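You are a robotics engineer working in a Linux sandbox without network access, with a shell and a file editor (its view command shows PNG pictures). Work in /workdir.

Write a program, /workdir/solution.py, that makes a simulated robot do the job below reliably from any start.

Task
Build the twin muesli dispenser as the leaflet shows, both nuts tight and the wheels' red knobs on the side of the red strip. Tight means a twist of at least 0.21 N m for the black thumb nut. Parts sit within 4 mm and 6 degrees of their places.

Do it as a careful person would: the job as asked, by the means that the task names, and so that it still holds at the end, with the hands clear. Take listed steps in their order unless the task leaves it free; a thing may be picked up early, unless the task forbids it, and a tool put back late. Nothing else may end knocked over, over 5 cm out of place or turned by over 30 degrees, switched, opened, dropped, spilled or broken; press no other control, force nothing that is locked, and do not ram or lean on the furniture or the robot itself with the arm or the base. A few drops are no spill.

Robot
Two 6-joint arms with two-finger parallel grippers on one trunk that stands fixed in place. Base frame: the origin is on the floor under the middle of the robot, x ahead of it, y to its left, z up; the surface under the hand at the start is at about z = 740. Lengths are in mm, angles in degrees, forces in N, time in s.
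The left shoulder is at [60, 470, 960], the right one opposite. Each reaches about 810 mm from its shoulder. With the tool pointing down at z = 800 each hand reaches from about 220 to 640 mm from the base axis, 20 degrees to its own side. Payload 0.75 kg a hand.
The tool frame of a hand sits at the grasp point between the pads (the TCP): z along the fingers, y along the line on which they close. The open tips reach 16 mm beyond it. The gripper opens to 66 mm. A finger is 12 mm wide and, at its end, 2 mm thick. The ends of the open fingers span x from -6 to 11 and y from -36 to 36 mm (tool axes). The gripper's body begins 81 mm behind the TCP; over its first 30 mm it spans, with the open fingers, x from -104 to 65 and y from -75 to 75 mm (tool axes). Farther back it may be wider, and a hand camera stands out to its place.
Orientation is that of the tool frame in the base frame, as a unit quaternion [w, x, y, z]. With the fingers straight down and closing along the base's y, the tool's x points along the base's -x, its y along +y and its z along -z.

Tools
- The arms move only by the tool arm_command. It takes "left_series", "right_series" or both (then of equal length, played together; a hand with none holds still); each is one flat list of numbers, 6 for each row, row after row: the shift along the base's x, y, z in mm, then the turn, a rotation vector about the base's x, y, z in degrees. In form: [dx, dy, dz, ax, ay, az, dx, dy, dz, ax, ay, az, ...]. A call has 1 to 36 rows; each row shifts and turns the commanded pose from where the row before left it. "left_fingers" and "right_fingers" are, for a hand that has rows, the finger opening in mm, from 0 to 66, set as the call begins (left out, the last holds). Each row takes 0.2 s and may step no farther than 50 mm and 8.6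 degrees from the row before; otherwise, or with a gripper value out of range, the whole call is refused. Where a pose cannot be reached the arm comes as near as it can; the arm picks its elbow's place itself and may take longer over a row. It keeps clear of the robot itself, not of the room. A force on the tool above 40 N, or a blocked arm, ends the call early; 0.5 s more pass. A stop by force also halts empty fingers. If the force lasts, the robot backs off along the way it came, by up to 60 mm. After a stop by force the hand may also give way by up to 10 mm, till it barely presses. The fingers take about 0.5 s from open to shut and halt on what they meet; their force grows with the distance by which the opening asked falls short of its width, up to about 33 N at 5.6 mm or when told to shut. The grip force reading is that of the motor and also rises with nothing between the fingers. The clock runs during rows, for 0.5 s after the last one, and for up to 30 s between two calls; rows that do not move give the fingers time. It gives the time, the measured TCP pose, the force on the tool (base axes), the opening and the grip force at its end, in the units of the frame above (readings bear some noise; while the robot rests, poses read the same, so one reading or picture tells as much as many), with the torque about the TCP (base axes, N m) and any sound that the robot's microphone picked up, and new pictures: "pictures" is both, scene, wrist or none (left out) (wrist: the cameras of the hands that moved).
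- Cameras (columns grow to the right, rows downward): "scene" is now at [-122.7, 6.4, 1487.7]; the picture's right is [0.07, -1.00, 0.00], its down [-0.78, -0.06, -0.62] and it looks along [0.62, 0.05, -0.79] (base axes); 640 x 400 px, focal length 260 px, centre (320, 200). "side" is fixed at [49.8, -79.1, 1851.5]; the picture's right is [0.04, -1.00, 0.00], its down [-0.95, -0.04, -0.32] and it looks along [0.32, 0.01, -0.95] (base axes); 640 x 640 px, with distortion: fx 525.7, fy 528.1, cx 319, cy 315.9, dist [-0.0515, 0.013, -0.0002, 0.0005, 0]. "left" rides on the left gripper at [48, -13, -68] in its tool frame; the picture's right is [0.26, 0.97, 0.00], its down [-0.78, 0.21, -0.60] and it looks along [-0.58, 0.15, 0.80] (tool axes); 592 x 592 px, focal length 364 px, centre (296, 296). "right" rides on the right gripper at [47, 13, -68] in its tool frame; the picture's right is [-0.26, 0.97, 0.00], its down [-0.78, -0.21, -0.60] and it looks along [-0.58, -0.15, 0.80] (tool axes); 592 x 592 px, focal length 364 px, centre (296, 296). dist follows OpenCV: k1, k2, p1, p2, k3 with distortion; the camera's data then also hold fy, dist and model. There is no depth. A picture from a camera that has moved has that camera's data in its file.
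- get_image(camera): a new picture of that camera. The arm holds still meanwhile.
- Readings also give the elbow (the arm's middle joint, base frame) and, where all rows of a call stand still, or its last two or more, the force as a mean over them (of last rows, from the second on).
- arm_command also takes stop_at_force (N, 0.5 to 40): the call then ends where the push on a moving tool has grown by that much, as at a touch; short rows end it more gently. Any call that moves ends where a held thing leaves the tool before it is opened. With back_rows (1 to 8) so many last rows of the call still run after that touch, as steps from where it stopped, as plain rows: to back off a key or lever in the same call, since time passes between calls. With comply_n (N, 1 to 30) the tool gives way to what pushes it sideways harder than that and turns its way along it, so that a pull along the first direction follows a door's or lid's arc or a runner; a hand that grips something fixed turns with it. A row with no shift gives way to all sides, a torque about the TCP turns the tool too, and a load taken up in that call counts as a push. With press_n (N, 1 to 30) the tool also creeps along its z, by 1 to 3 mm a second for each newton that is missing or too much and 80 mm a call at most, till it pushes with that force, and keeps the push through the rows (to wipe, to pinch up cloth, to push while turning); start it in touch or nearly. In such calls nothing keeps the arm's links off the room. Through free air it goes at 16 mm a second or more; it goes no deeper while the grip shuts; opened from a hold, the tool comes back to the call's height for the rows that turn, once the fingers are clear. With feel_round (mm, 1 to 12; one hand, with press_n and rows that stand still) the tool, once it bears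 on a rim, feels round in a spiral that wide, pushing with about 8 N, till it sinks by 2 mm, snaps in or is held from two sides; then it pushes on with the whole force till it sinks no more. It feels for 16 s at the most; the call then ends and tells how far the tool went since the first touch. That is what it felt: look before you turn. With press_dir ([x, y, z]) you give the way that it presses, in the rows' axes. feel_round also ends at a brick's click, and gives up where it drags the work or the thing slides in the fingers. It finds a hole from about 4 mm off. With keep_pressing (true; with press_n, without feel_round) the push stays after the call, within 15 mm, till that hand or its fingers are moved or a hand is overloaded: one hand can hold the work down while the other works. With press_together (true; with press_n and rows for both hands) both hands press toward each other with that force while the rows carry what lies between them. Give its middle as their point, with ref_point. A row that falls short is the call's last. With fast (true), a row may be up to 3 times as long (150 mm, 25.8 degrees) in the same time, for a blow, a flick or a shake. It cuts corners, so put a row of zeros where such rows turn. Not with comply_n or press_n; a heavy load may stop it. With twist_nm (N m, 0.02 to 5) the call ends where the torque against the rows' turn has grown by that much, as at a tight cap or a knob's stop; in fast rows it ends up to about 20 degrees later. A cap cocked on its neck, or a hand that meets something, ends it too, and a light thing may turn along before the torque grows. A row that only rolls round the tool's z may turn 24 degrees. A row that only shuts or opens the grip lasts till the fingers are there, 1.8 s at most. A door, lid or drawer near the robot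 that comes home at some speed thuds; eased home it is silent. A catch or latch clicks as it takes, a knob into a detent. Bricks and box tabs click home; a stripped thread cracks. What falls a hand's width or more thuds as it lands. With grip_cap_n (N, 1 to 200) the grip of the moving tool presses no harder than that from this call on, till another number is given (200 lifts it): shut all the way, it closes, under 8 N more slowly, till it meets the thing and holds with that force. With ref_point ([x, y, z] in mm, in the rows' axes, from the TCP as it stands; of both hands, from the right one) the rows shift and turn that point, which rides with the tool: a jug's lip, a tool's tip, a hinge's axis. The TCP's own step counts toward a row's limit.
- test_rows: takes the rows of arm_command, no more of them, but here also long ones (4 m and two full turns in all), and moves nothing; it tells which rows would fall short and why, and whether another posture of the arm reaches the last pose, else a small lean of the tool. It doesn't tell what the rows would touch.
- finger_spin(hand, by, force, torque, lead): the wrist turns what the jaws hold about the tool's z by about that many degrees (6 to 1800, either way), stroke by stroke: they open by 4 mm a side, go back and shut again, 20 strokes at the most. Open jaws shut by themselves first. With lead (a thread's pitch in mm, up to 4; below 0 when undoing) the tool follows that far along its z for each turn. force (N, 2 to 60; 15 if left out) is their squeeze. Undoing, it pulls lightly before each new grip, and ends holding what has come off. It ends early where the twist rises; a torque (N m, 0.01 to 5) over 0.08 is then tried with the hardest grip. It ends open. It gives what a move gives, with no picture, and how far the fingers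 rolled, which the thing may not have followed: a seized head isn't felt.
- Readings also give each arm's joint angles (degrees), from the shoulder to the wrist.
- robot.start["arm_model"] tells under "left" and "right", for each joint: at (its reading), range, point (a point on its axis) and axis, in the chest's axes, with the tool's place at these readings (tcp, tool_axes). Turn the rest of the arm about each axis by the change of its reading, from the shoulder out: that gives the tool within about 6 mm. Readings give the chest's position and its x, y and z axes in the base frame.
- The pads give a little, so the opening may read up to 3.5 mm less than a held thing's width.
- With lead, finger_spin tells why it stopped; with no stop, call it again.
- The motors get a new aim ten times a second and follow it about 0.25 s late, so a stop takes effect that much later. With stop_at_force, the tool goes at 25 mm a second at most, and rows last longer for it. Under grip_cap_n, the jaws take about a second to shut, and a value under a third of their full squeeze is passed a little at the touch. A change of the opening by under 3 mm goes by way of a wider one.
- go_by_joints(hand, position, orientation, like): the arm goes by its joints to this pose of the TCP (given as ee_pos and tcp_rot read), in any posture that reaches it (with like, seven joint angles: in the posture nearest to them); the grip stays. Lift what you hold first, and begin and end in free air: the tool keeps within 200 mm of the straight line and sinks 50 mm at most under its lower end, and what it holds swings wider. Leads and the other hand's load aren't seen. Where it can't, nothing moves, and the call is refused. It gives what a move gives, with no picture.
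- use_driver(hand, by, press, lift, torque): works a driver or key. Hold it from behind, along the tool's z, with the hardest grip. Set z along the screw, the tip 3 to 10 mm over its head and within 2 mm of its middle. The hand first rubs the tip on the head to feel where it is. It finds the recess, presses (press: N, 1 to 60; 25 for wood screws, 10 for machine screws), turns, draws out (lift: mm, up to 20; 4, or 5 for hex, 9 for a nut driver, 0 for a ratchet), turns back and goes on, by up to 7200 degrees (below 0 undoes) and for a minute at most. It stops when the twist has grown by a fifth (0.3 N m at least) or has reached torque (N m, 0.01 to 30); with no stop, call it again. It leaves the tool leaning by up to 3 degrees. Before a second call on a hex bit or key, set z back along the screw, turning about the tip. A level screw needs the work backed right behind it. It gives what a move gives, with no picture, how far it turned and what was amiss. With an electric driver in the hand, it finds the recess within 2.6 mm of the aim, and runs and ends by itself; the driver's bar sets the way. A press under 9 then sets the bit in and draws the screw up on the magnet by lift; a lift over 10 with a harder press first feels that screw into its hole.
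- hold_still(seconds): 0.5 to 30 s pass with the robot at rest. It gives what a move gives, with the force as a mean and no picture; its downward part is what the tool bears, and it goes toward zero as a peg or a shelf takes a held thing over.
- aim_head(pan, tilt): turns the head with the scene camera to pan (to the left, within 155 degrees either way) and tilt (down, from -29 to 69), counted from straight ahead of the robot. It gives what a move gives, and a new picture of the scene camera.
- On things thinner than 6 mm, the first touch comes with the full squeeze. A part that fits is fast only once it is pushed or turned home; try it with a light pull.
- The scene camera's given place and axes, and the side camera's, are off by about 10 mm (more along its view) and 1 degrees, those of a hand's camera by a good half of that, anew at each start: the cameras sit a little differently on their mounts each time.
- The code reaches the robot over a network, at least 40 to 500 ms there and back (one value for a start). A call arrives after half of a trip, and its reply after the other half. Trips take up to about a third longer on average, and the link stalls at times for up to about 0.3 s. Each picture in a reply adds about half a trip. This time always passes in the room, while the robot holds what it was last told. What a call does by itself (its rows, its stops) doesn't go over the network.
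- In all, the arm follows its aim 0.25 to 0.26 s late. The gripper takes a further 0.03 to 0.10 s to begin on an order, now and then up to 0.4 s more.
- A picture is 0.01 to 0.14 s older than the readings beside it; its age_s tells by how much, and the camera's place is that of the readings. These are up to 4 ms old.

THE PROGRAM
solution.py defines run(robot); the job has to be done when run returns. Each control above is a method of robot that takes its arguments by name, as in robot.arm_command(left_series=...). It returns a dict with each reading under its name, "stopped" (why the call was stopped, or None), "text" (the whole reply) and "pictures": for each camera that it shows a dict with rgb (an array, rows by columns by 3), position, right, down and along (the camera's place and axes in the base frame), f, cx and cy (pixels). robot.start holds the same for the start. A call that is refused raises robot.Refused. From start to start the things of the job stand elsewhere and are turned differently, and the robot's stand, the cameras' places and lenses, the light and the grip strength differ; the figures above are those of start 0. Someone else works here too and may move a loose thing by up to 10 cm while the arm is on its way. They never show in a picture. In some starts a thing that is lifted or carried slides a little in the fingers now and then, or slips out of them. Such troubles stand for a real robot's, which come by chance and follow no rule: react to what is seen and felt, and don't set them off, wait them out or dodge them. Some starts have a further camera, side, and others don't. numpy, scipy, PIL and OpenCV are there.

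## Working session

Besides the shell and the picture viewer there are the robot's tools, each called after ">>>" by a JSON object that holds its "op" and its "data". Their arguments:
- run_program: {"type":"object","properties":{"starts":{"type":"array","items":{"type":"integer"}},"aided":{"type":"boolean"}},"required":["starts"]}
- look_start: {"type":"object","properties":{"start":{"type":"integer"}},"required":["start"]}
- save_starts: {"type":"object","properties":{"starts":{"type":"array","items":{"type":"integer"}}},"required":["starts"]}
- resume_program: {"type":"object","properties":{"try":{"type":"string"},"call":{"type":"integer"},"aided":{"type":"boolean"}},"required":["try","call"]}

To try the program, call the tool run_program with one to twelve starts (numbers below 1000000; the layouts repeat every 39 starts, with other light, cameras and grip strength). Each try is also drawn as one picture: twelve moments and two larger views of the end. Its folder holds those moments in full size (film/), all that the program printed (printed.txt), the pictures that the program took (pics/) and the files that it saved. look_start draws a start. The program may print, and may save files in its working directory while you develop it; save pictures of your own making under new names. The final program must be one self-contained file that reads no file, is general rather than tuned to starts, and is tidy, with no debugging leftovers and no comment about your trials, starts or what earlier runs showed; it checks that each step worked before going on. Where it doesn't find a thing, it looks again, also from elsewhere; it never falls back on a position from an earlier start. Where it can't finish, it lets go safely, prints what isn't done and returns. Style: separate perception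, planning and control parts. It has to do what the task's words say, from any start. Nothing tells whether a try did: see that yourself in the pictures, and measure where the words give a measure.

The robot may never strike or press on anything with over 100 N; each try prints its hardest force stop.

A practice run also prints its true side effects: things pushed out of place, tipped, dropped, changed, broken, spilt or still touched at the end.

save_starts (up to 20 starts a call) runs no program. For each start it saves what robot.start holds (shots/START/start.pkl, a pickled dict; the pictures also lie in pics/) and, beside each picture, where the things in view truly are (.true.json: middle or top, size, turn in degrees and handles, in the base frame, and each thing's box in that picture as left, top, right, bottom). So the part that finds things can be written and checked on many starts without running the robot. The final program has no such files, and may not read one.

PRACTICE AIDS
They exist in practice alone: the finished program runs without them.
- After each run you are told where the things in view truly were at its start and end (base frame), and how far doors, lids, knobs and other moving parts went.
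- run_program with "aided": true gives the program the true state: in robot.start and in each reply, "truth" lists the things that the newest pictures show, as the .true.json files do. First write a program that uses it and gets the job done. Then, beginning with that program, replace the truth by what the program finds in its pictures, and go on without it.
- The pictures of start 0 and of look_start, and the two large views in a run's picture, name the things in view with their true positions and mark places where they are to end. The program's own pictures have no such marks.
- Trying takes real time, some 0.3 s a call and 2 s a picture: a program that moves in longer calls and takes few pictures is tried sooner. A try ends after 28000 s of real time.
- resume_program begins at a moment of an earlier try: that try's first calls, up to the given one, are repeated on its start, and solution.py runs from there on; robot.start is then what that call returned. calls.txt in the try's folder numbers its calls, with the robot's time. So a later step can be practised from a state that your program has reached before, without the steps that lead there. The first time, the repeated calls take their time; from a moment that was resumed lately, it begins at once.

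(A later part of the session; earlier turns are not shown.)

>>> {"op": "run_program", "data": {"starts": [245,284,323,103,62,78,79,80,81,82,83,84], "aided": true}}

```text
start 245: the program ran to its end; ended at 2166 s after 528 calls; force stops 0; side effects: none; picture: runs/021_start245/film.png
truly, at the start (base frame, mm): dispenser base middle [563.0, 50.0, 801.0], turned 92.0 degrees; wooden yoke middle [326.0, 38.0, 745.0], turned -87.0 degrees; portion cup middle [585.0, 256.0, 761.0], turned 93.0 degrees; black pillar middle [462.0, 178.0, 780.0], turned -22.0 degrees; wheel chamber middle [445.0, 443.0, 777.0], turned 101.0 degrees; paddle wheel middle [389.0, 324.0, 758.0], turned 70.0 degrees; clear hopper middle [541.0, 509.0, 794.0], turned -6.0 degrees; hopper lid middle [320.0, 504.0, 756.0], turned 99.0 degrees; portion cup middle [540.0, -167.0, 761.0], turned -87.0 degrees; black pillar middle [344.0, -267.0, 780.0], turned -110.0 degrees; wheel chamber middle [441.0, -230.0, 777.0], turned 98.0 degrees; paddle wheel middle [344.0, -196.0, 758.0], turned 98.0 degrees; clear hopper middle [656.0, -324.0, 794.0], turned -157.0 degrees; hopper lid middle [708.0, -158.0, 756.0], turned -114.0 degrees; black thumb nut middle [475.0, 271.0, 748.0], turned -31.0 degrees; black thumb nut middle [528.0, -277.0, 748.0], turned -155.0 degrees
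truly, at the end (base frame, mm): dispenser base middle [525.0, 43.0, 801.0], turned 83.0 degrees; wooden yoke middle [525.0, 44.0, 839.0], turned -97.0 degrees; portion cup middle [532.0, 93.0, 775.0], turned 117.0 degrees; black pillar middle [542.0, 177.0, 794.0], turned -7.0 degrees; wheel chamber middle [531.0, 94.0, 869.0], turned 83.0 degrees; paddle wheel middle [541.0, 93.0, 872.0], turned 83.0 degrees; clear hopper middle [531.0, 94.0, 952.0], turned -97.0 degrees; hopper lid middle [532.0, 94.0, 1014.0], turned 152.0 degrees; portion cup middle [520.0, -6.0, 775.0], turned -111.0 degrees; black pillar middle [508.0, -91.0, 794.0], turned -70.0 degrees; wheel chamber middle [520.0, -5.0, 869.0], turned 83.0 degrees; paddle wheel middle [529.0, -6.0, 872.0], turned 83.0 degrees; clear hopper middle [520.0, -6.0, 952.0], turned -98.0 degrees; hopper lid middle [520.0, -5.0, 1014.0], turned -98.0 degrees; black thumb nut middle [541.0, 177.0, 852.0], turned -72.0 degrees; black thumb nut middle [508.0, -91.0, 852.0], turned -99.0 degrees
[125] Setback: the right hand did not close on its part.
[215] Setback: the right arm fell short of its aim.
[244] twists 0.00 -0.27 0.69 0.33
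[351] twists 0.30 0.31 0.39 0.32
[377] Setback: the left arm was stopped (stopped in row 8 (left hand): the held thing left the tool; the commanded p
[433] Setback: the wheel is not where it was.
[528] The dispenser is built.
calls 528 sim 2166 real 3742 cpu 616

start 284: the program ran to its end; ended at 1444 s after 404 calls; force stops 0; side effects: none; picture: runs/021_start284/film.png
truly, at the start (base frame, mm): dispenser base middle [563.0, 50.0, 801.0], turned 92.0 degrees; wooden yoke middle [326.0, 38.0, 745.0], turned -87.0 degrees; portion cup middle [585.0, 256.0, 761.0], turned 93.0 degrees; black pillar middle [462.0, 178.0, 780.0], turned -22.0 degrees; wheel chamber middle [445.0, 443.0, 777.0], turned 101.0 degrees; paddle wheel middle [389.0, 324.0, 758.0], turned 70.0 degrees; clear hopper middle [541.0, 509.0, 794.0], turned -6.0 degrees; hopper lid middle [320.0, 504.0, 756.0], turned 99.0 degrees; portion cup middle [540.0, -167.0, 761.0], turned -87.0 degrees; black pillar middle [344.0, -267.0, 780.0], turned -110.0 degrees; wheel chamber middle [441.0, -230.0, 777.0], turned 98.0 degrees; paddle wheel middle [344.0, -196.0, 758.0], turned 98.0 degrees; clear hopper middle [656.0, -324.0, 794.0], turned -157.0 degrees; hopper lid middle [708.0, -158.0, 756.0], turned -114.0 degrees; black thumb nut middle [475.0, 271.0, 748.0], turned -31.0 degrees; black thumb nut middle [528.0, -277.0, 748.0], turned -155.0 degrees
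truly, at the end (base frame, mm): dispenser base middle [527.0, 42.0, 801.0], turned 79.0 degrees; wooden yoke middle [527.0, 42.0, 839.0], turned -101.0 degrees; portion cup middle [537.0, 91.0, 775.0], turned 113.0 degrees; black pillar middle [552.0, 174.0, 794.0], turned -11.0 degrees; wheel chamber middle [537.0, 91.0, 869.0], turned -101.0 degrees; paddle wheel middle [547.0, 89.0, 872.0], turned 79.0 degrees; clear hopper middle [537.0, 91.0, 952.0], turned -11.0 degrees; hopper lid middle [537.0, 92.0, 1014.0], turned 148.0 degrees; portion cup middle [518.0, -6.0, 775.0], turned -117.0 degrees; black pillar middle [501.0, -90.0, 794.0], turned -80.0 degrees; wheel chamber middle [518.0, -7.0, 869.0], turned 79.0 degrees; paddle wheel middle [528.0, -8.0, 872.0], turned 79.0 degrees; clear hopper middle [518.0, -6.0, 952.0], turned -101.0 degrees; hopper lid middle [518.0, -6.0, 1014.0], turned -94.0 degrees; black thumb nut middle [551.0, 175.0, 852.0], turned 52.0 degrees; black thumb nut middle [501.0, -91.0, 852.0], turned -87.0 degrees
[182] twists 0.31 0.34 0.36 0.36
[282] twists 0.30 0.32 0.33 0.36
[404] The dispenser is built.
calls 404 sim 1444 real 2617 cpu 324

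start 323: the program ran to its end; ended at 1506 s after 445 calls; force stops 0; side effects: none; picture: runs/021_start323/film.png
truly, at the start (base frame, mm): dispenser base middle [563.0, 50.0, 801.0], turned 92.0 degrees; wooden yoke middle [326.0, 38.0, 745.0], turned -87.0 degrees; portion cup middle [585.0, 256.0, 761.0], turned 93.0 degrees; black pillar middle [462.0, 178.0, 780.0], turned -22.0 degrees; wheel chamber middle [445.0, 443.0, 777.0], turned 101.0 degrees; paddle wheel middle [389.0, 324.0, 758.0], turned 70.0 degrees; clear hopper middle [541.0, 509.0, 794.0], turned -6.0 degrees; hopper lid middle [320.0, 504.0, 756.0], turned 99.0 degrees; portion cup middle [540.0, -167.0, 761.0], turned -87.0 degrees; black pillar middle [344.0, -267.0, 780.0], turned -110.0 degrees; wheel chamber middle [441.0, -230.0, 777.0], turned 98.0 degrees; paddle wheel middle [344.0, -196.0, 758.0], turned 98.0 degrees; clear hopper middle [656.0, -324.0, 794.0], turned -157.0 degrees; hopper lid middle [708.0, -158.0, 756.0], turned -114.0 degrees; black thumb nut middle [475.0, 271.0, 748.0], turned -31.0 degrees; black thumb nut middle [528.0, -277.0, 748.0], turned -155.0 degrees
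truly, at the end (base frame, mm): dispenser base middle [530.0, 42.0, 801.0], turned 81.0 degrees; wooden yoke middle [530.0, 43.0, 839.0], turned -98.0 degrees; portion cup middle [537.0, 91.0, 775.0], turned 115.0 degrees; black pillar middle [550.0, 176.0, 794.0], turned -5.0 degrees; wheel chamber middle [538.0, 93.0, 869.0], turned -98.0 degrees; paddle wheel middle [547.0, 91.0, 872.0], turned 82.0 degrees; clear hopper middle [538.0, 92.0, 952.0], turned -8.0 degrees; hopper lid middle [538.0, 92.0, 1014.0], turned 151.0 degrees; portion cup middle [523.0, -6.0, 775.0], turned -115.0 degrees; black pillar middle [509.0, -91.0, 794.0], turned -73.0 degrees; wheel chamber middle [523.0, -6.0, 869.0], turned 82.0 degrees; paddle wheel middle [533.0, -8.0, 872.0], turned 81.0 degrees; clear hopper middle [522.0, -7.0, 952.0], turned -98.0 degrees; hopper lid middle [522.0, -7.0, 1014.0], turned -101.0 degrees; black thumb nut middle [550.0, 176.0, 852.0], turned -25.0 degrees; black thumb nut middle [509.0, -91.0, 852.0], turned -84.0 degrees
[226] twists 0.32 0.31 0.36 0.36
[326] twists 0.28 0.33 0.37 0.37
[445] The dispenser is built.
calls 445 sim 1506 real 2831 cpu 354

start 103: the program ran to its end; ended at 1539 s after 456 calls; force stops 0; side effects: none; picture: runs/021_start103/film.png
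truly, at the start (base frame, mm): dispenser base middle [477.0, 114.0, 801.0], turned -94.0 degrees; wooden yoke middle [311.0, 141.0, 745.0], turned -97.0 degrees; portion cup middle [492.0, 343.0, 761.0], turned -64.0 degrees; black pillar middle [577.0, 105.0, 780.0], turned -73.0 degrees; wheel chamber middle [342.0, 511.0, 777.0], turned -112.0 degrees; paddle wheel middle [348.0, 369.0, 758.0], turned -96.0 degrees; clear hopper middle [651.0, 484.0, 794.0], turned -90.0 degrees; hopper lid middle [514.0, 509.0, 756.0], turned 138.0 degrees; portion cup middle [315.0, -145.0, 761.0], turned -110.0 degrees; black pillar middle [615.0, 55.0, 780.0], turned 30.0 degrees; wheel chamber middle [598.0, -60.0, 777.0], turned 84.0 degrees; paddle wheel middle [654.0, -157.0, 758.0], turned 108.0 degrees; clear hopper middle [531.0, -404.0, 794.0], turned -156.0 degrees; hopper lid middle [347.0, -360.0, 756.0], turned 42.0 degrees; black thumb nut middle [606.0, 241.0, 748.0], turned -102.0 degrees; black thumb nut middle [545.0, -172.0, 748.0], turned 21.0 degrees
truly, at the end (base frame, mm): dispenser base middle [476.0, 113.0, 801.0], turned -94.0 degrees; wooden yoke middle [477.0, 113.0, 839.0], turned -93.0 degrees; portion cup middle [480.0, 164.0, 775.0], turned -95.0 degrees; black pillar middle [484.0, 249.0, 794.0], turned -44.0 degrees; wheel chamber middle [480.0, 162.0, 869.0], turned -94.0 degrees; paddle wheel middle [471.0, 162.0, 872.0], turned -94.0 degrees; clear hopper middle [481.0, 162.0, 952.0], turned -94.0 degrees; hopper lid middle [481.0, 162.0, 1014.0], turned 95.0 degrees; portion cup middle [474.0, 63.0, 775.0], turned -53.0 degrees; black pillar middle [468.0, -21.0, 794.0], turned 36.0 degrees; wheel chamber middle [474.0, 63.0,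 869.0], turned 85.0 degrees; paddle wheel middle [465.0, 63.0, 872.0], turned -95.0 degrees; clear hopper middle [475.0, 63.0, 952.0], turned -5.0 degrees; hopper lid middle [475.0, 63.0, 1014.0], turned 178.0 degrees; black thumb nut middle [485.0, 248.0, 852.0], turned -134.0 degrees; black thumb nut middle [468.0, -21.0, 852.0], turned -56.0 degrees
[183] twists 0.28 0.32 0.35 0.35
[188] Setback: the nut is not where it was.
[332] twists 0.37 0.32 0.30 0.37
[456] The dispenser is built.
calls 456 sim 1539 real 2956 cpu 386

start 62: the program ran to its end; ended at 1414 s after 387 calls; force stops 0; side effects: none; picture: runs/021_start62/film.png
truly, at the start (base frame, mm): dispenser base middle [421.0, -72.0, 801.0], turned -83.0 degrees; wooden yoke middle [282.0, 26.0, 745.0], turned -96.0 degrees; portion cup middle [332.0, 232.0, 761.0], turned -18.0 degrees; black pillar middle [495.0, 150.0, 780.0], turned -130.0 degrees; wheel chamber middle [516.0, 236.0, 777.0], turned -135.0 degrees; paddle wheel middle [373.0, 315.0, 758.0], turned -108.0 degrees; clear hopper middle [537.0, 352.0, 794.0], turned -73.0 degrees; hopper lid middle [291.0, 469.0, 756.0], turned 14.0 degrees; portion cup middle [365.0, -292.0, 761.0], turned 81.0 degrees; black pillar middle [542.0, -158.0, 780.0], turned 58.0 degrees; wheel chamber middle [454.0, -538.0, 777.0], turned 125.0 degrees; paddle wheel middle [300.0, -396.0, 758.0], turned 156.0 degrees; clear hopper middle [640.0, -316.0, 794.0], turned 49.0 degrees; hopper lid middle [485.0, -310.0, 756.0], turned -8.0 degrees; black thumb nut middle [397.0, 408.0, 748.0], turned 133.0 degrees; black thumb nut middle [411.0, -411.0, 748.0], turned -127.0 degrees
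truly, at the end (base frame, mm): dispenser base middle [420.0, -72.0, 801.0], turned -83.0 degrees; wooden yoke middle [421.0, -72.0, 839.0], turned -83.0 degrees; portion cup middle [414.0, -24.0, 775.0], turned 50.0 degrees; black pillar middle [403.0, 62.0, 794.0], turned -143.0 degrees; wheel chamber middle [415.0, -22.0, 869.0], turned 97.0 degrees; paddle wheel middle [406.0, -24.0, 872.0], turned -83.0 degrees; clear hopper middle [416.0, -23.0, 952.0], turned -173.0 degrees; hopper lid middle [416.0, -23.0, 1014.0], turned -129.0 degrees; portion cup middle [427.0, -122.0, 775.0], turned 98.0 degrees; black pillar middle [437.0, -206.0, 794.0], turned 63.0 degrees; wheel chamber middle [427.0, -122.0, 869.0], turned 97.0 degrees; paddle wheel middle [417.0, -123.0, 872.0], turned -83.0 degrees; clear hopper middle [427.0, -121.0, 952.0], turned 97.0 degrees; hopper lid middle [427.0, -120.0, 1014.0], turned 20.0 degrees; black thumb nut middle [403.0, 62.0, 852.0], turned 71.0 degrees; black thumb nut middle [438.0, -206.0, 852.0], turned -133.0 degrees
[176] twists 0.13 0.36 0.36 0.38
[273] twists 0.28 0.32 0.31 0.41
[387] The dispenser is built.
calls 387 sim 1414 real 2486 cpu 264

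start 78: the program ran to its end; ended at 1268 s after 382 calls; force stops 0; side effects: none; picture: runs/021_start78/film.png
truly, at the start (base frame, mm): dispenser base middle [411.0, -42.0, 801.0], turned -87.0 degrees; wooden yoke middle [271.0, -24.0, 745.0], turned -89.0 degrees; portion cup middle [283.0, 258.0, 761.0], turned -58.0 degrees; black pillar middle [575.0, -56.0, 780.0], turned 95.0 degrees; wheel chamber middle [370.0, 221.0, 777.0], turned -176.0 degrees; paddle wheel middle [560.0, 228.0, 758.0], turned 3.0 degrees; clear hopper middle [584.0, 365.0, 794.0], turned 18.0 degrees; hopper lid middle [303.0, 436.0, 756.0], turned -79.0 degrees; portion cup middle [305.0, -274.0, 761.0], turned -65.0 degrees; black pillar middle [461.0, -259.0, 780.0], turned 14.0 degrees; wheel chamber middle [541.0, -140.0, 777.0], turned -73.0 degrees; paddle wheel middle [332.0, -361.0, 758.0], turned -107.0 degrees; clear hopper middle [362.0, -462.0, 794.0], turned -92.0 degrees; hopper lid middle [494.0, -346.0, 756.0], turned -170.0 degrees; black thumb nut middle [568.0, 86.0, 748.0], turned 131.0 degrees; black thumb nut middle [590.0, -354.0, 748.0], turned 163.0 degrees
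truly, at the end (base frame, mm): dispenser base middle [411.0, -42.0, 801.0], turned -87.0 degrees; wooden yoke middle [412.0, -41.0, 839.0], turned -87.0 degrees; portion cup middle [409.0, 7.0, 775.0], turned -144.0 degrees; black pillar middle [404.0, 94.0, 794.0], turned 109.0 degrees; wheel chamber middle [410.0, 8.0, 869.0], turned -87.0 degrees; paddle wheel middle [401.0, 7.0, 872.0], turned -87.0 degrees; clear hopper middle [410.0, 8.0, 952.0], turned 3.0 degrees; hopper lid middle [410.0, 8.0, 1014.0], turned -16.0 degrees; portion cup middle [413.0, -92.0, 775.0], turned -55.0 degrees; black pillar middle [419.0, -177.0, 794.0], turned 22.0 degrees; wheel chamber middle [414.0, -92.0, 869.0], turned -86.0 degrees; paddle wheel middle [404.0, -92.0, 872.0], turned -86.0 degrees; clear hopper middle [415.0, -92.0, 952.0], turned -86.0 degrees; hopper lid middle [415.0, -92.0, 1014.0], turned -146.0 degrees; black thumb nut middle [404.0, 93.0, 852.0], turned 111.0 degrees; black thumb nut middle [419.0, -177.0, 852.0], turned 171.0 degrees
[178] twists -0.02 0.32 0.38 0.34
[266] twists 0.27 0.31 0.32 0.39
[382] The dispenser is built.
calls 382 sim 1268 real 2397 cpu 273

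start 79: the program ran to its end; ended at 1510 s after 407 calls; force stops 0; side effects: none; picture: runs/021_start79/film.png
truly, at the start (base frame, mm): dispenser base middle [468.0, -55.0, 801.0], turned -90.0 degrees; wooden yoke middle [337.0, 34.0, 745.0], turned -97.0 degrees; portion cup middle [580.0, 47.0, 761.0], turned 100.0 degrees; black pillar middle [595.0, 245.0, 780.0], turned -70.0 degrees; wheel chamber middle [349.0, 428.0, 777.0], turned -84.0 degrees; paddle wheel middle [353.0, 297.0, 758.0], turned 167.0 degrees; clear hopper middle [651.0, 348.0, 794.0], turned 60.0 degrees; hopper lid middle [462.0, 201.0, 756.0], turned -5.0 degrees; portion cup middle [399.0, -265.0, 761.0], turned 88.0 degrees; black pillar middle [603.0, -556.0, 780.0], turned 151.0 degrees; wheel chamber middle [509.0, -271.0, 777.0], turned 132.0 degrees; paddle wheel middle [317.0, -372.0, 758.0], turned -62.0 degrees; clear hopper middle [570.0, -449.0, 794.0], turned 28.0 degrees; hopper lid middle [405.0, -548.0, 756.0], turned -168.0 degrees; black thumb nut middle [558.0, 161.0, 748.0], turned -171.0 degrees; black thumb nut middle [600.0, -93.0, 748.0], turned -57.0 degrees
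truly, at the end (base frame, mm): dispenser base middle [468.0, -55.0, 801.0], turned -90.0 degrees; wooden yoke middle [469.0, -54.0, 839.0], turned -90.0 degrees; portion cup middle [470.0, -5.0, 775.0], turned 130.0 degrees; black pillar middle [468.0, 80.0, 794.0], turned -90.0 degrees; wheel chamber middle [468.0, -4.0, 869.0], turned -90.0 degrees; paddle wheel middle [459.0, -4.0, 872.0], turned -90.0 degrees; clear hopper middle [469.0, -3.0, 952.0], turned 0.0 degrees; hopper lid middle [468.0, -3.0, 1014.0], turned 64.0 degrees; portion cup middle [469.0, -104.0, 775.0], turned 88.0 degrees; black pillar middle [469.0, -190.0, 794.0], turned -178.0 degrees; wheel chamber middle [468.0, -104.0, 869.0], turned 90.0 degrees; paddle wheel middle [459.0, -104.0, 872.0], turned -90.0 degrees; clear hopper middle [468.0, -104.0, 952.0], turned 90.0 degrees; hopper lid middle [467.0, -105.0, 1014.0], turned -39.0 degrees; black thumb nut middle [468.0, 80.0, 852.0], turned 120.0 degrees; black thumb nut middle [469.0, -190.0, 852.0], turned -148.0 degrees
[183] twists 0.31 0.30 0.36 0.42
[276] twists 0.29 0.32 0.34 0.37
[338] Setback: the hopper is no longer where it was.
[407] The dispenser is built.
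calls 407 sim 1510 real 2647 cpu 295

start 80: the program ran to its end; ended at 1300 s after 389 calls; force stops 0; side effects: none; picture: runs/021_start80/film.png
truly, at the start (base frame, mm): dispenser base middle [419.0, -29.0, 801.0], turned -91.0 degrees; wooden yoke middle [276.0, 1.0, 745.0], turned -82.0 degrees; portion cup middle [535.0, 85.0, 761.0], turned -18.0 degrees; black pillar middle [395.0, 498.0, 780.0], turned -94.0 degrees; wheel chamber middle [507.0, 208.0, 777.0], turned 117.0 degrees; paddle wheel middle [326.0, 238.0, 758.0], turned -2.0 degrees; clear hopper middle [462.0, 364.0, 794.0], turned 111.0 degrees; hopper lid middle [321.0, 360.0, 756.0], turned 48.0 degrees; portion cup middle [562.0, -180.0, 761.0], turned 130.0 degrees; black pillar middle [516.0, -75.0, 780.0], turned -67.0 degrees; wheel chamber middle [332.0, -247.0, 777.0], turned -166.0 degrees; paddle wheel middle [340.0, -322.0, 758.0], turned -97.0 degrees; clear hopper middle [557.0, -437.0, 794.0], turned -7.0 degrees; hopper lid middle [366.0, -469.0, 756.0], turned 76.0 degrees; black thumb nut middle [402.0, 198.0, 748.0], turned -38.0 degrees; black thumb nut middle [533.0, -9.0, 748.0], turned -22.0 degrees
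truly, at the end (base frame, mm): dispenser base middle [419.0, -29.0, 801.0], turned -91.0 degrees; wooden yoke middle [420.0, -28.0, 839.0], turned -91.0 degrees; portion cup middle [421.0, 21.0, 775.0], turned -38.0 degrees; black pillar middle [422.0, 106.0, 794.0], turned -136.0 degrees; wheel chamber middle [421.0, 21.0, 869.0], turned 89.0 degrees; paddle wheel middle [413.0, 21.0, 872.0], turned -91.0 degrees; clear hopper middle [421.0, 21.0, 952.0], turned 89.0 degrees; hopper lid middle [422.0, 20.0, 1014.0], turned 118.0 degrees; portion cup middle [419.0, -79.0, 775.0], turned 149.0 degrees; black pillar middle [417.0, -164.0, 794.0], turned -71.0 degrees; wheel chamber middle [419.0, -78.0, 869.0], turned 89.0 degrees; paddle wheel middle [409.0, -77.0, 872.0], turned -91.0 degrees; clear hopper middle [419.0, -78.0, 952.0], turned -1.0 degrees; hopper lid middle [419.0, -77.0, 1014.0], turned 25.0 degrees; black thumb nut middle [422.0, 106.0, 852.0], turned -21.0 degrees; black thumb nut middle [417.0, -164.0, 852.0], turned -143.0 degrees
[176] twists 0.10 0.01 0.38 0.37
[270] twists 0.28 0.35 0.27 0.41
[389] The dispenser is built.
calls 389 sim 1300 real 2414 cpu 288

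start 81: the program ran to its end; ended at 1397 s after 422 calls; force stops 0; side effects: none; picture: runs/021_start81/film.png
truly, at the start (base frame, mm): dispenser base middle [464.0, -55.0, 801.0], turned -92.0 degrees; wooden yoke middle [336.0, -66.0, 745.0], turned -85.0 degrees; portion cup middle [592.0, -78.0, 761.0], turned 90.0 degrees; black pillar middle [463.0, 450.0, 780.0], turned -109.0 degrees; wheel chamber middle [585.0, 132.0, 777.0], turned -139.0 degrees; paddle wheel middle [325.0, 155.0, 758.0], turned 153.0 degrees; clear hopper middle [714.0, 269.0, 794.0], turned 74.0 degrees; hopper lid middle [377.0, 277.0, 756.0], turned -22.0 degrees; portion cup middle [409.0, -449.0, 761.0], turned 82.0 degrees; black pillar middle [487.0, -496.0, 780.0], turned 164.0 degrees; wheel chamber middle [450.0, -288.0, 777.0], turned 69.0 degrees; paddle wheel middle [592.0, -280.0, 758.0], turned 122.0 degrees; clear hopper middle [578.0, -446.0, 794.0], turned -13.0 degrees; hopper lid middle [539.0, -585.0, 756.0], turned 61.0 degrees; black thumb nut middle [472.0, 156.0, 748.0], turned -110.0 degrees; black thumb nut middle [394.0, -366.0, 748.0], turned 114.0 degrees
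truly, at the end (base frame, mm): dispenser base middle [463.0, -54.0, 801.0], turned -91.0 degrees; wooden yoke middle [464.0, -54.0, 839.0], turned -91.0 degrees; portion cup middle [466.0, -4.0, 775.0], turned 119.0 degrees; black pillar middle [466.0, 80.0, 794.0], turned -152.0 degrees; wheel chamber middle [465.0, -4.0, 869.0], turned -91.0 degrees; paddle wheel middle [455.0, -4.0, 872.0], turned -91.0 degrees; clear hopper middle [465.0, -4.0, 952.0], turned 0.0 degrees; hopper lid middle [465.0, -4.0, 1014.0], turned -152.0 degrees; portion cup middle [463.0, -104.0, 775.0], turned 121.0 degrees; black pillar middle [460.0, -190.0, 794.0], turned -161.0 degrees; wheel chamber middle [463.0, -104.0, 869.0], turned 89.0 degrees; paddle wheel middle [453.0, -104.0, 872.0], turned -92.0 degrees; clear hopper middle [463.0, -104.0, 952.0], turned -1.0 degrees; hopper lid middle [463.0, -104.0, 1014.0], turned 79.0 degrees; black thumb nut middle [467.0, 81.0, 852.0], turned -155.0 degrees; black thumb nut middle [460.0, -189.0, 852.0], turned 105.0 degrees
[184] twists 0.33 0.31 0.35 0.38
[278] twists 0.30 0.30 0.36 0.35
[422] The dispenser is built.
calls 422 sim 1397 real 2595 cpu 318

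start 82: the program ran to its end; ended at 1384 s after 416 calls; force stops 0; side effects: none; picture: runs/021_start82/film.png
truly, at the start (base frame, mm): dispenser base middle [436.0, 26.0, 801.0], turned -89.0 degrees; wooden yoke middle [285.0, -21.0, 745.0], turned 103.0 degrees; portion cup middle [581.0, 159.0, 761.0], turned -85.0 degrees; black pillar middle [542.0, -70.0, 780.0], turned 178.0 degrees; wheel chamber middle [560.0, 43.0, 777.0], turned 8.0 degrees; paddle wheel middle [313.0, 204.0, 758.0], turned -76.0 degrees; clear hopper middle [586.0, 324.0, 794.0], turned 116.0 degrees; hopper lid middle [457.0, 376.0, 756.0], turned 6.0 degrees; portion cup middle [401.0, -234.0, 761.0], turned -57.0 degrees; black pillar middle [576.0, -170.0, 780.0], turned 67.0 degrees; wheel chamber middle [544.0, -239.0, 777.0], turned -93.0 degrees; paddle wheel middle [297.0, -331.0, 758.0], turned 46.0 degrees; clear hopper middle [523.0, -419.0, 794.0], turned -10.0 degrees; hopper lid middle [360.0, -507.0, 756.0], turned -125.0 degrees; black thumb nut middle [475.0, 241.0, 748.0], turned 89.0 degrees; black thumb nut middle [466.0, -330.0, 748.0], turned 0.0 degrees
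truly, at the end (base frame, mm): dispenser base middle [435.0, 26.0, 801.0], turned -89.0 degrees; wooden yoke middle [435.0, 26.0, 839.0], turned 91.0 degrees; portion cup middle [435.0, 74.0, 775.0], turned -111.0 degrees; black pillar middle [433.0, 161.0, 794.0], turned 160.0 degrees; wheel chamber middle [435.0, 75.0, 869.0], turned 91.0 degrees; paddle wheel middle [425.0, 75.0, 872.0], turned -89.0 degrees; clear hopper middle [435.0, 75.0, 952.0], turned 91.0 degrees; hopper lid middle [435.0, 75.0, 1014.0], turned -73.0 degrees; portion cup middle [438.0, -24.0, 775.0], turned -46.0 degrees; black pillar middle [439.0, -109.0, 794.0], turned 64.0 degrees; wheel chamber middle [437.0, -24.0, 869.0], turned -88.0 degrees; paddle wheel middle [428.0, -24.0, 872.0], turned -88.0 degrees; clear hopper middle [436.0, -24.0, 952.0], turned 2.0 degrees; hopper lid middle [437.0, -24.0, 1014.0], turned -173.0 degrees; black thumb nut middle [432.0, 161.0, 852.0], turned 101.0 degrees; black thumb nut middle [439.0, -109.0, 852.0], turned -86.0 degrees
[181] twists 0.27 0.30 0.33 0.40
[274] twists 0.29 0.32 0.35 0.38
[333] Setback: the right arm was stopped (stopped in row 11 (right hand): the held thing left the tool; the commande
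[416] The dispenser is built.
calls 416 sim 1384 real 2581 cpu 310

start 83: the program ran to its end; ended at 1540 s after 441 calls; force stops 0; side effects: none; picture: runs/021_start83/film.png
truly, at the start (base frame, mm): dispenser base middle [497.0, 57.0, 801.0], turned -91.0 degrees; wooden yoke middle [336.0, 103.0, 745.0], turned -92.0 degrees; portion cup middle [639.0, 133.0, 761.0], turned 55.0 degrees; black pillar middle [642.0, 279.0, 780.0], turned -85.0 degrees; wheel chamber middle [648.0, 345.0, 777.0], turned 114.0 degrees; paddle wheel middle [341.0, 335.0, 758.0], turned 97.0 degrees; clear hopper middle [575.0, 505.0, 794.0], turned 140.0 degrees; hopper lid middle [402.0, 483.0, 756.0], turned -66.0 degrees; portion cup middle [497.0, -237.0, 761.0], turned -63.0 degrees; black pillar middle [317.0, -208.0, 780.0], turned 1.0 degrees; wheel chamber middle [621.0, -74.0, 777.0], turned 177.0 degrees; paddle wheel middle [591.0, -301.0, 758.0], turned -3.0 degrees; clear hopper middle [718.0, -316.0, 794.0], turned -44.0 degrees; hopper lid middle [543.0, -458.0, 756.0], turned 37.0 degrees; black thumb nut middle [480.0, 318.0, 748.0], turned -37.0 degrees; black thumb nut middle [424.0, -466.0, 748.0], turned -95.0 degrees
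truly, at the end (base frame, mm): dispenser base middle [496.0, 57.0, 801.0], turned -91.0 degrees; wooden yoke middle [497.0, 56.0, 839.0], turned -91.0 degrees; portion cup middle [498.0, 107.0, 775.0], turned 94.0 degrees; black pillar middle [499.0, 192.0, 794.0], turned -56.0 degrees; wheel chamber middle [499.0, 106.0, 869.0], turned 89.0 degrees; paddle wheel middle [490.0, 106.0, 872.0], turned -91.0 degrees; clear hopper middle [499.0, 106.0, 952.0], turned 89.0 degrees; hopper lid middle [499.0, 106.0, 1014.0], turned -37.0 degrees; portion cup middle [496.0, 8.0, 775.0], turned -65.0 degrees; black pillar middle [494.0, -78.0, 794.0], turned -22.0 degrees; wheel chamber middle [497.0, 6.0, 869.0], turned -91.0 degrees; paddle wheel middle [487.0, 7.0, 872.0], turned -91.0 degrees; clear hopper middle [497.0, 6.0, 952.0], turned -1.0 degrees; hopper lid middle [496.0, 6.0, 1014.0], turned 6.0 degrees; black thumb nut middle [499.0, 192.0, 852.0], turned -111.0 degrees; black thumb nut middle [494.0, -78.0, 852.0], turned -131.0 degrees
[191] twists 0.31 0.33 0.36 0.38
[306] twists 0.25 0.28 0.31 0.41
[333] Setback: the left arm was stopped (stopped in row 10 (left hand): the held thing left the tool; the commanded 
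[441] The dispenser is built.
calls 441 sim 1540 real 2841 cpu 406

start 84: the program ran to its end; ended at 1281 s after 391 calls; force stops 0; side effects: none; picture: runs/021_start84/film.png
truly, at the start (base frame, mm): dispenser base middle [474.0, 55.0, 801.0], turned -83.0 degrees; wooden yoke middle [323.0, 46.0, 745.0], turned -91.0 degrees; portion cup middle [318.0, 277.0, 761.0], turned -60.0 degrees; black pillar middle [616.0, 59.0, 780.0], turned -166.0 degrees; wheel chamber middle [524.0, 296.0, 777.0], turned -98.0 degrees; paddle wheel middle [364.0, 393.0, 758.0], turned 108.0 degrees; clear hopper middle [667.0, 344.0, 794.0], turned -147.0 degrees; hopper lid middle [466.0, 537.0, 756.0], turned 121.0 degrees; portion cup middle [488.0, -191.0, 761.0], turned -71.0 degrees; black pillar middle [598.0, -298.0, 780.0], turned 170.0 degrees; wheel chamber middle [709.0, -335.0, 777.0], turned 104.0 degrees; paddle wheel middle [333.0, -178.0, 758.0], turned -152.0 degrees; clear hopper middle [588.0, -221.0, 794.0], turned 4.0 degrees; hopper lid middle [419.0, -307.0, 756.0], turned 9.0 degrees; black thumb nut middle [553.0, 428.0, 748.0], turned 5.0 degrees; black thumb nut middle [410.0, -223.0, 748.0], turned 114.0 degrees
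truly, at the end (base frame, mm): dispenser base middle [471.0, 54.0, 801.0], turned -84.0 degrees; wooden yoke middle [471.0, 55.0, 839.0], turned -84.0 degrees; portion cup middle [466.0, 103.0, 775.0], turned -3.0 degrees; black pillar middle [457.0, 189.0, 794.0], turned 110.0 degrees; wheel chamber middle [466.0, 104.0, 869.0], turned -84.0 degrees; paddle wheel middle [458.0, 103.0, 872.0], turned -84.0 degrees; clear hopper middle [467.0, 105.0, 952.0], turned -174.0 degrees; hopper lid middle [467.0, 105.0, 1014.0], turned 127.0 degrees; portion cup middle [476.0, 4.0, 775.0], turned -8.0 degrees; black pillar middle [486.0, -79.0, 794.0], turned 136.0 degrees; wheel chamber middle [477.0, 5.0, 869.0], turned 96.0 degrees; paddle wheel middle [469.0, 5.0, 872.0], turned -84.0 degrees; clear hopper middle [478.0, 6.0, 952.0], turned 7.0 degrees; hopper lid middle [478.0, 6.0, 1014.0], turned -85.0 degrees; black thumb nut middle [457.0, 189.0, 852.0], turned -48.0 degrees; black thumb nut middle [485.0, -80.0, 852.0], turned 115.0 degrees
[174] twists 0.32 0.29 0.36 0.34
[267] twists 0.31 0.37 0.32 0.36
[391] The dispenser is built.
calls 391 sim 1281 real 2436 cpu 269
```

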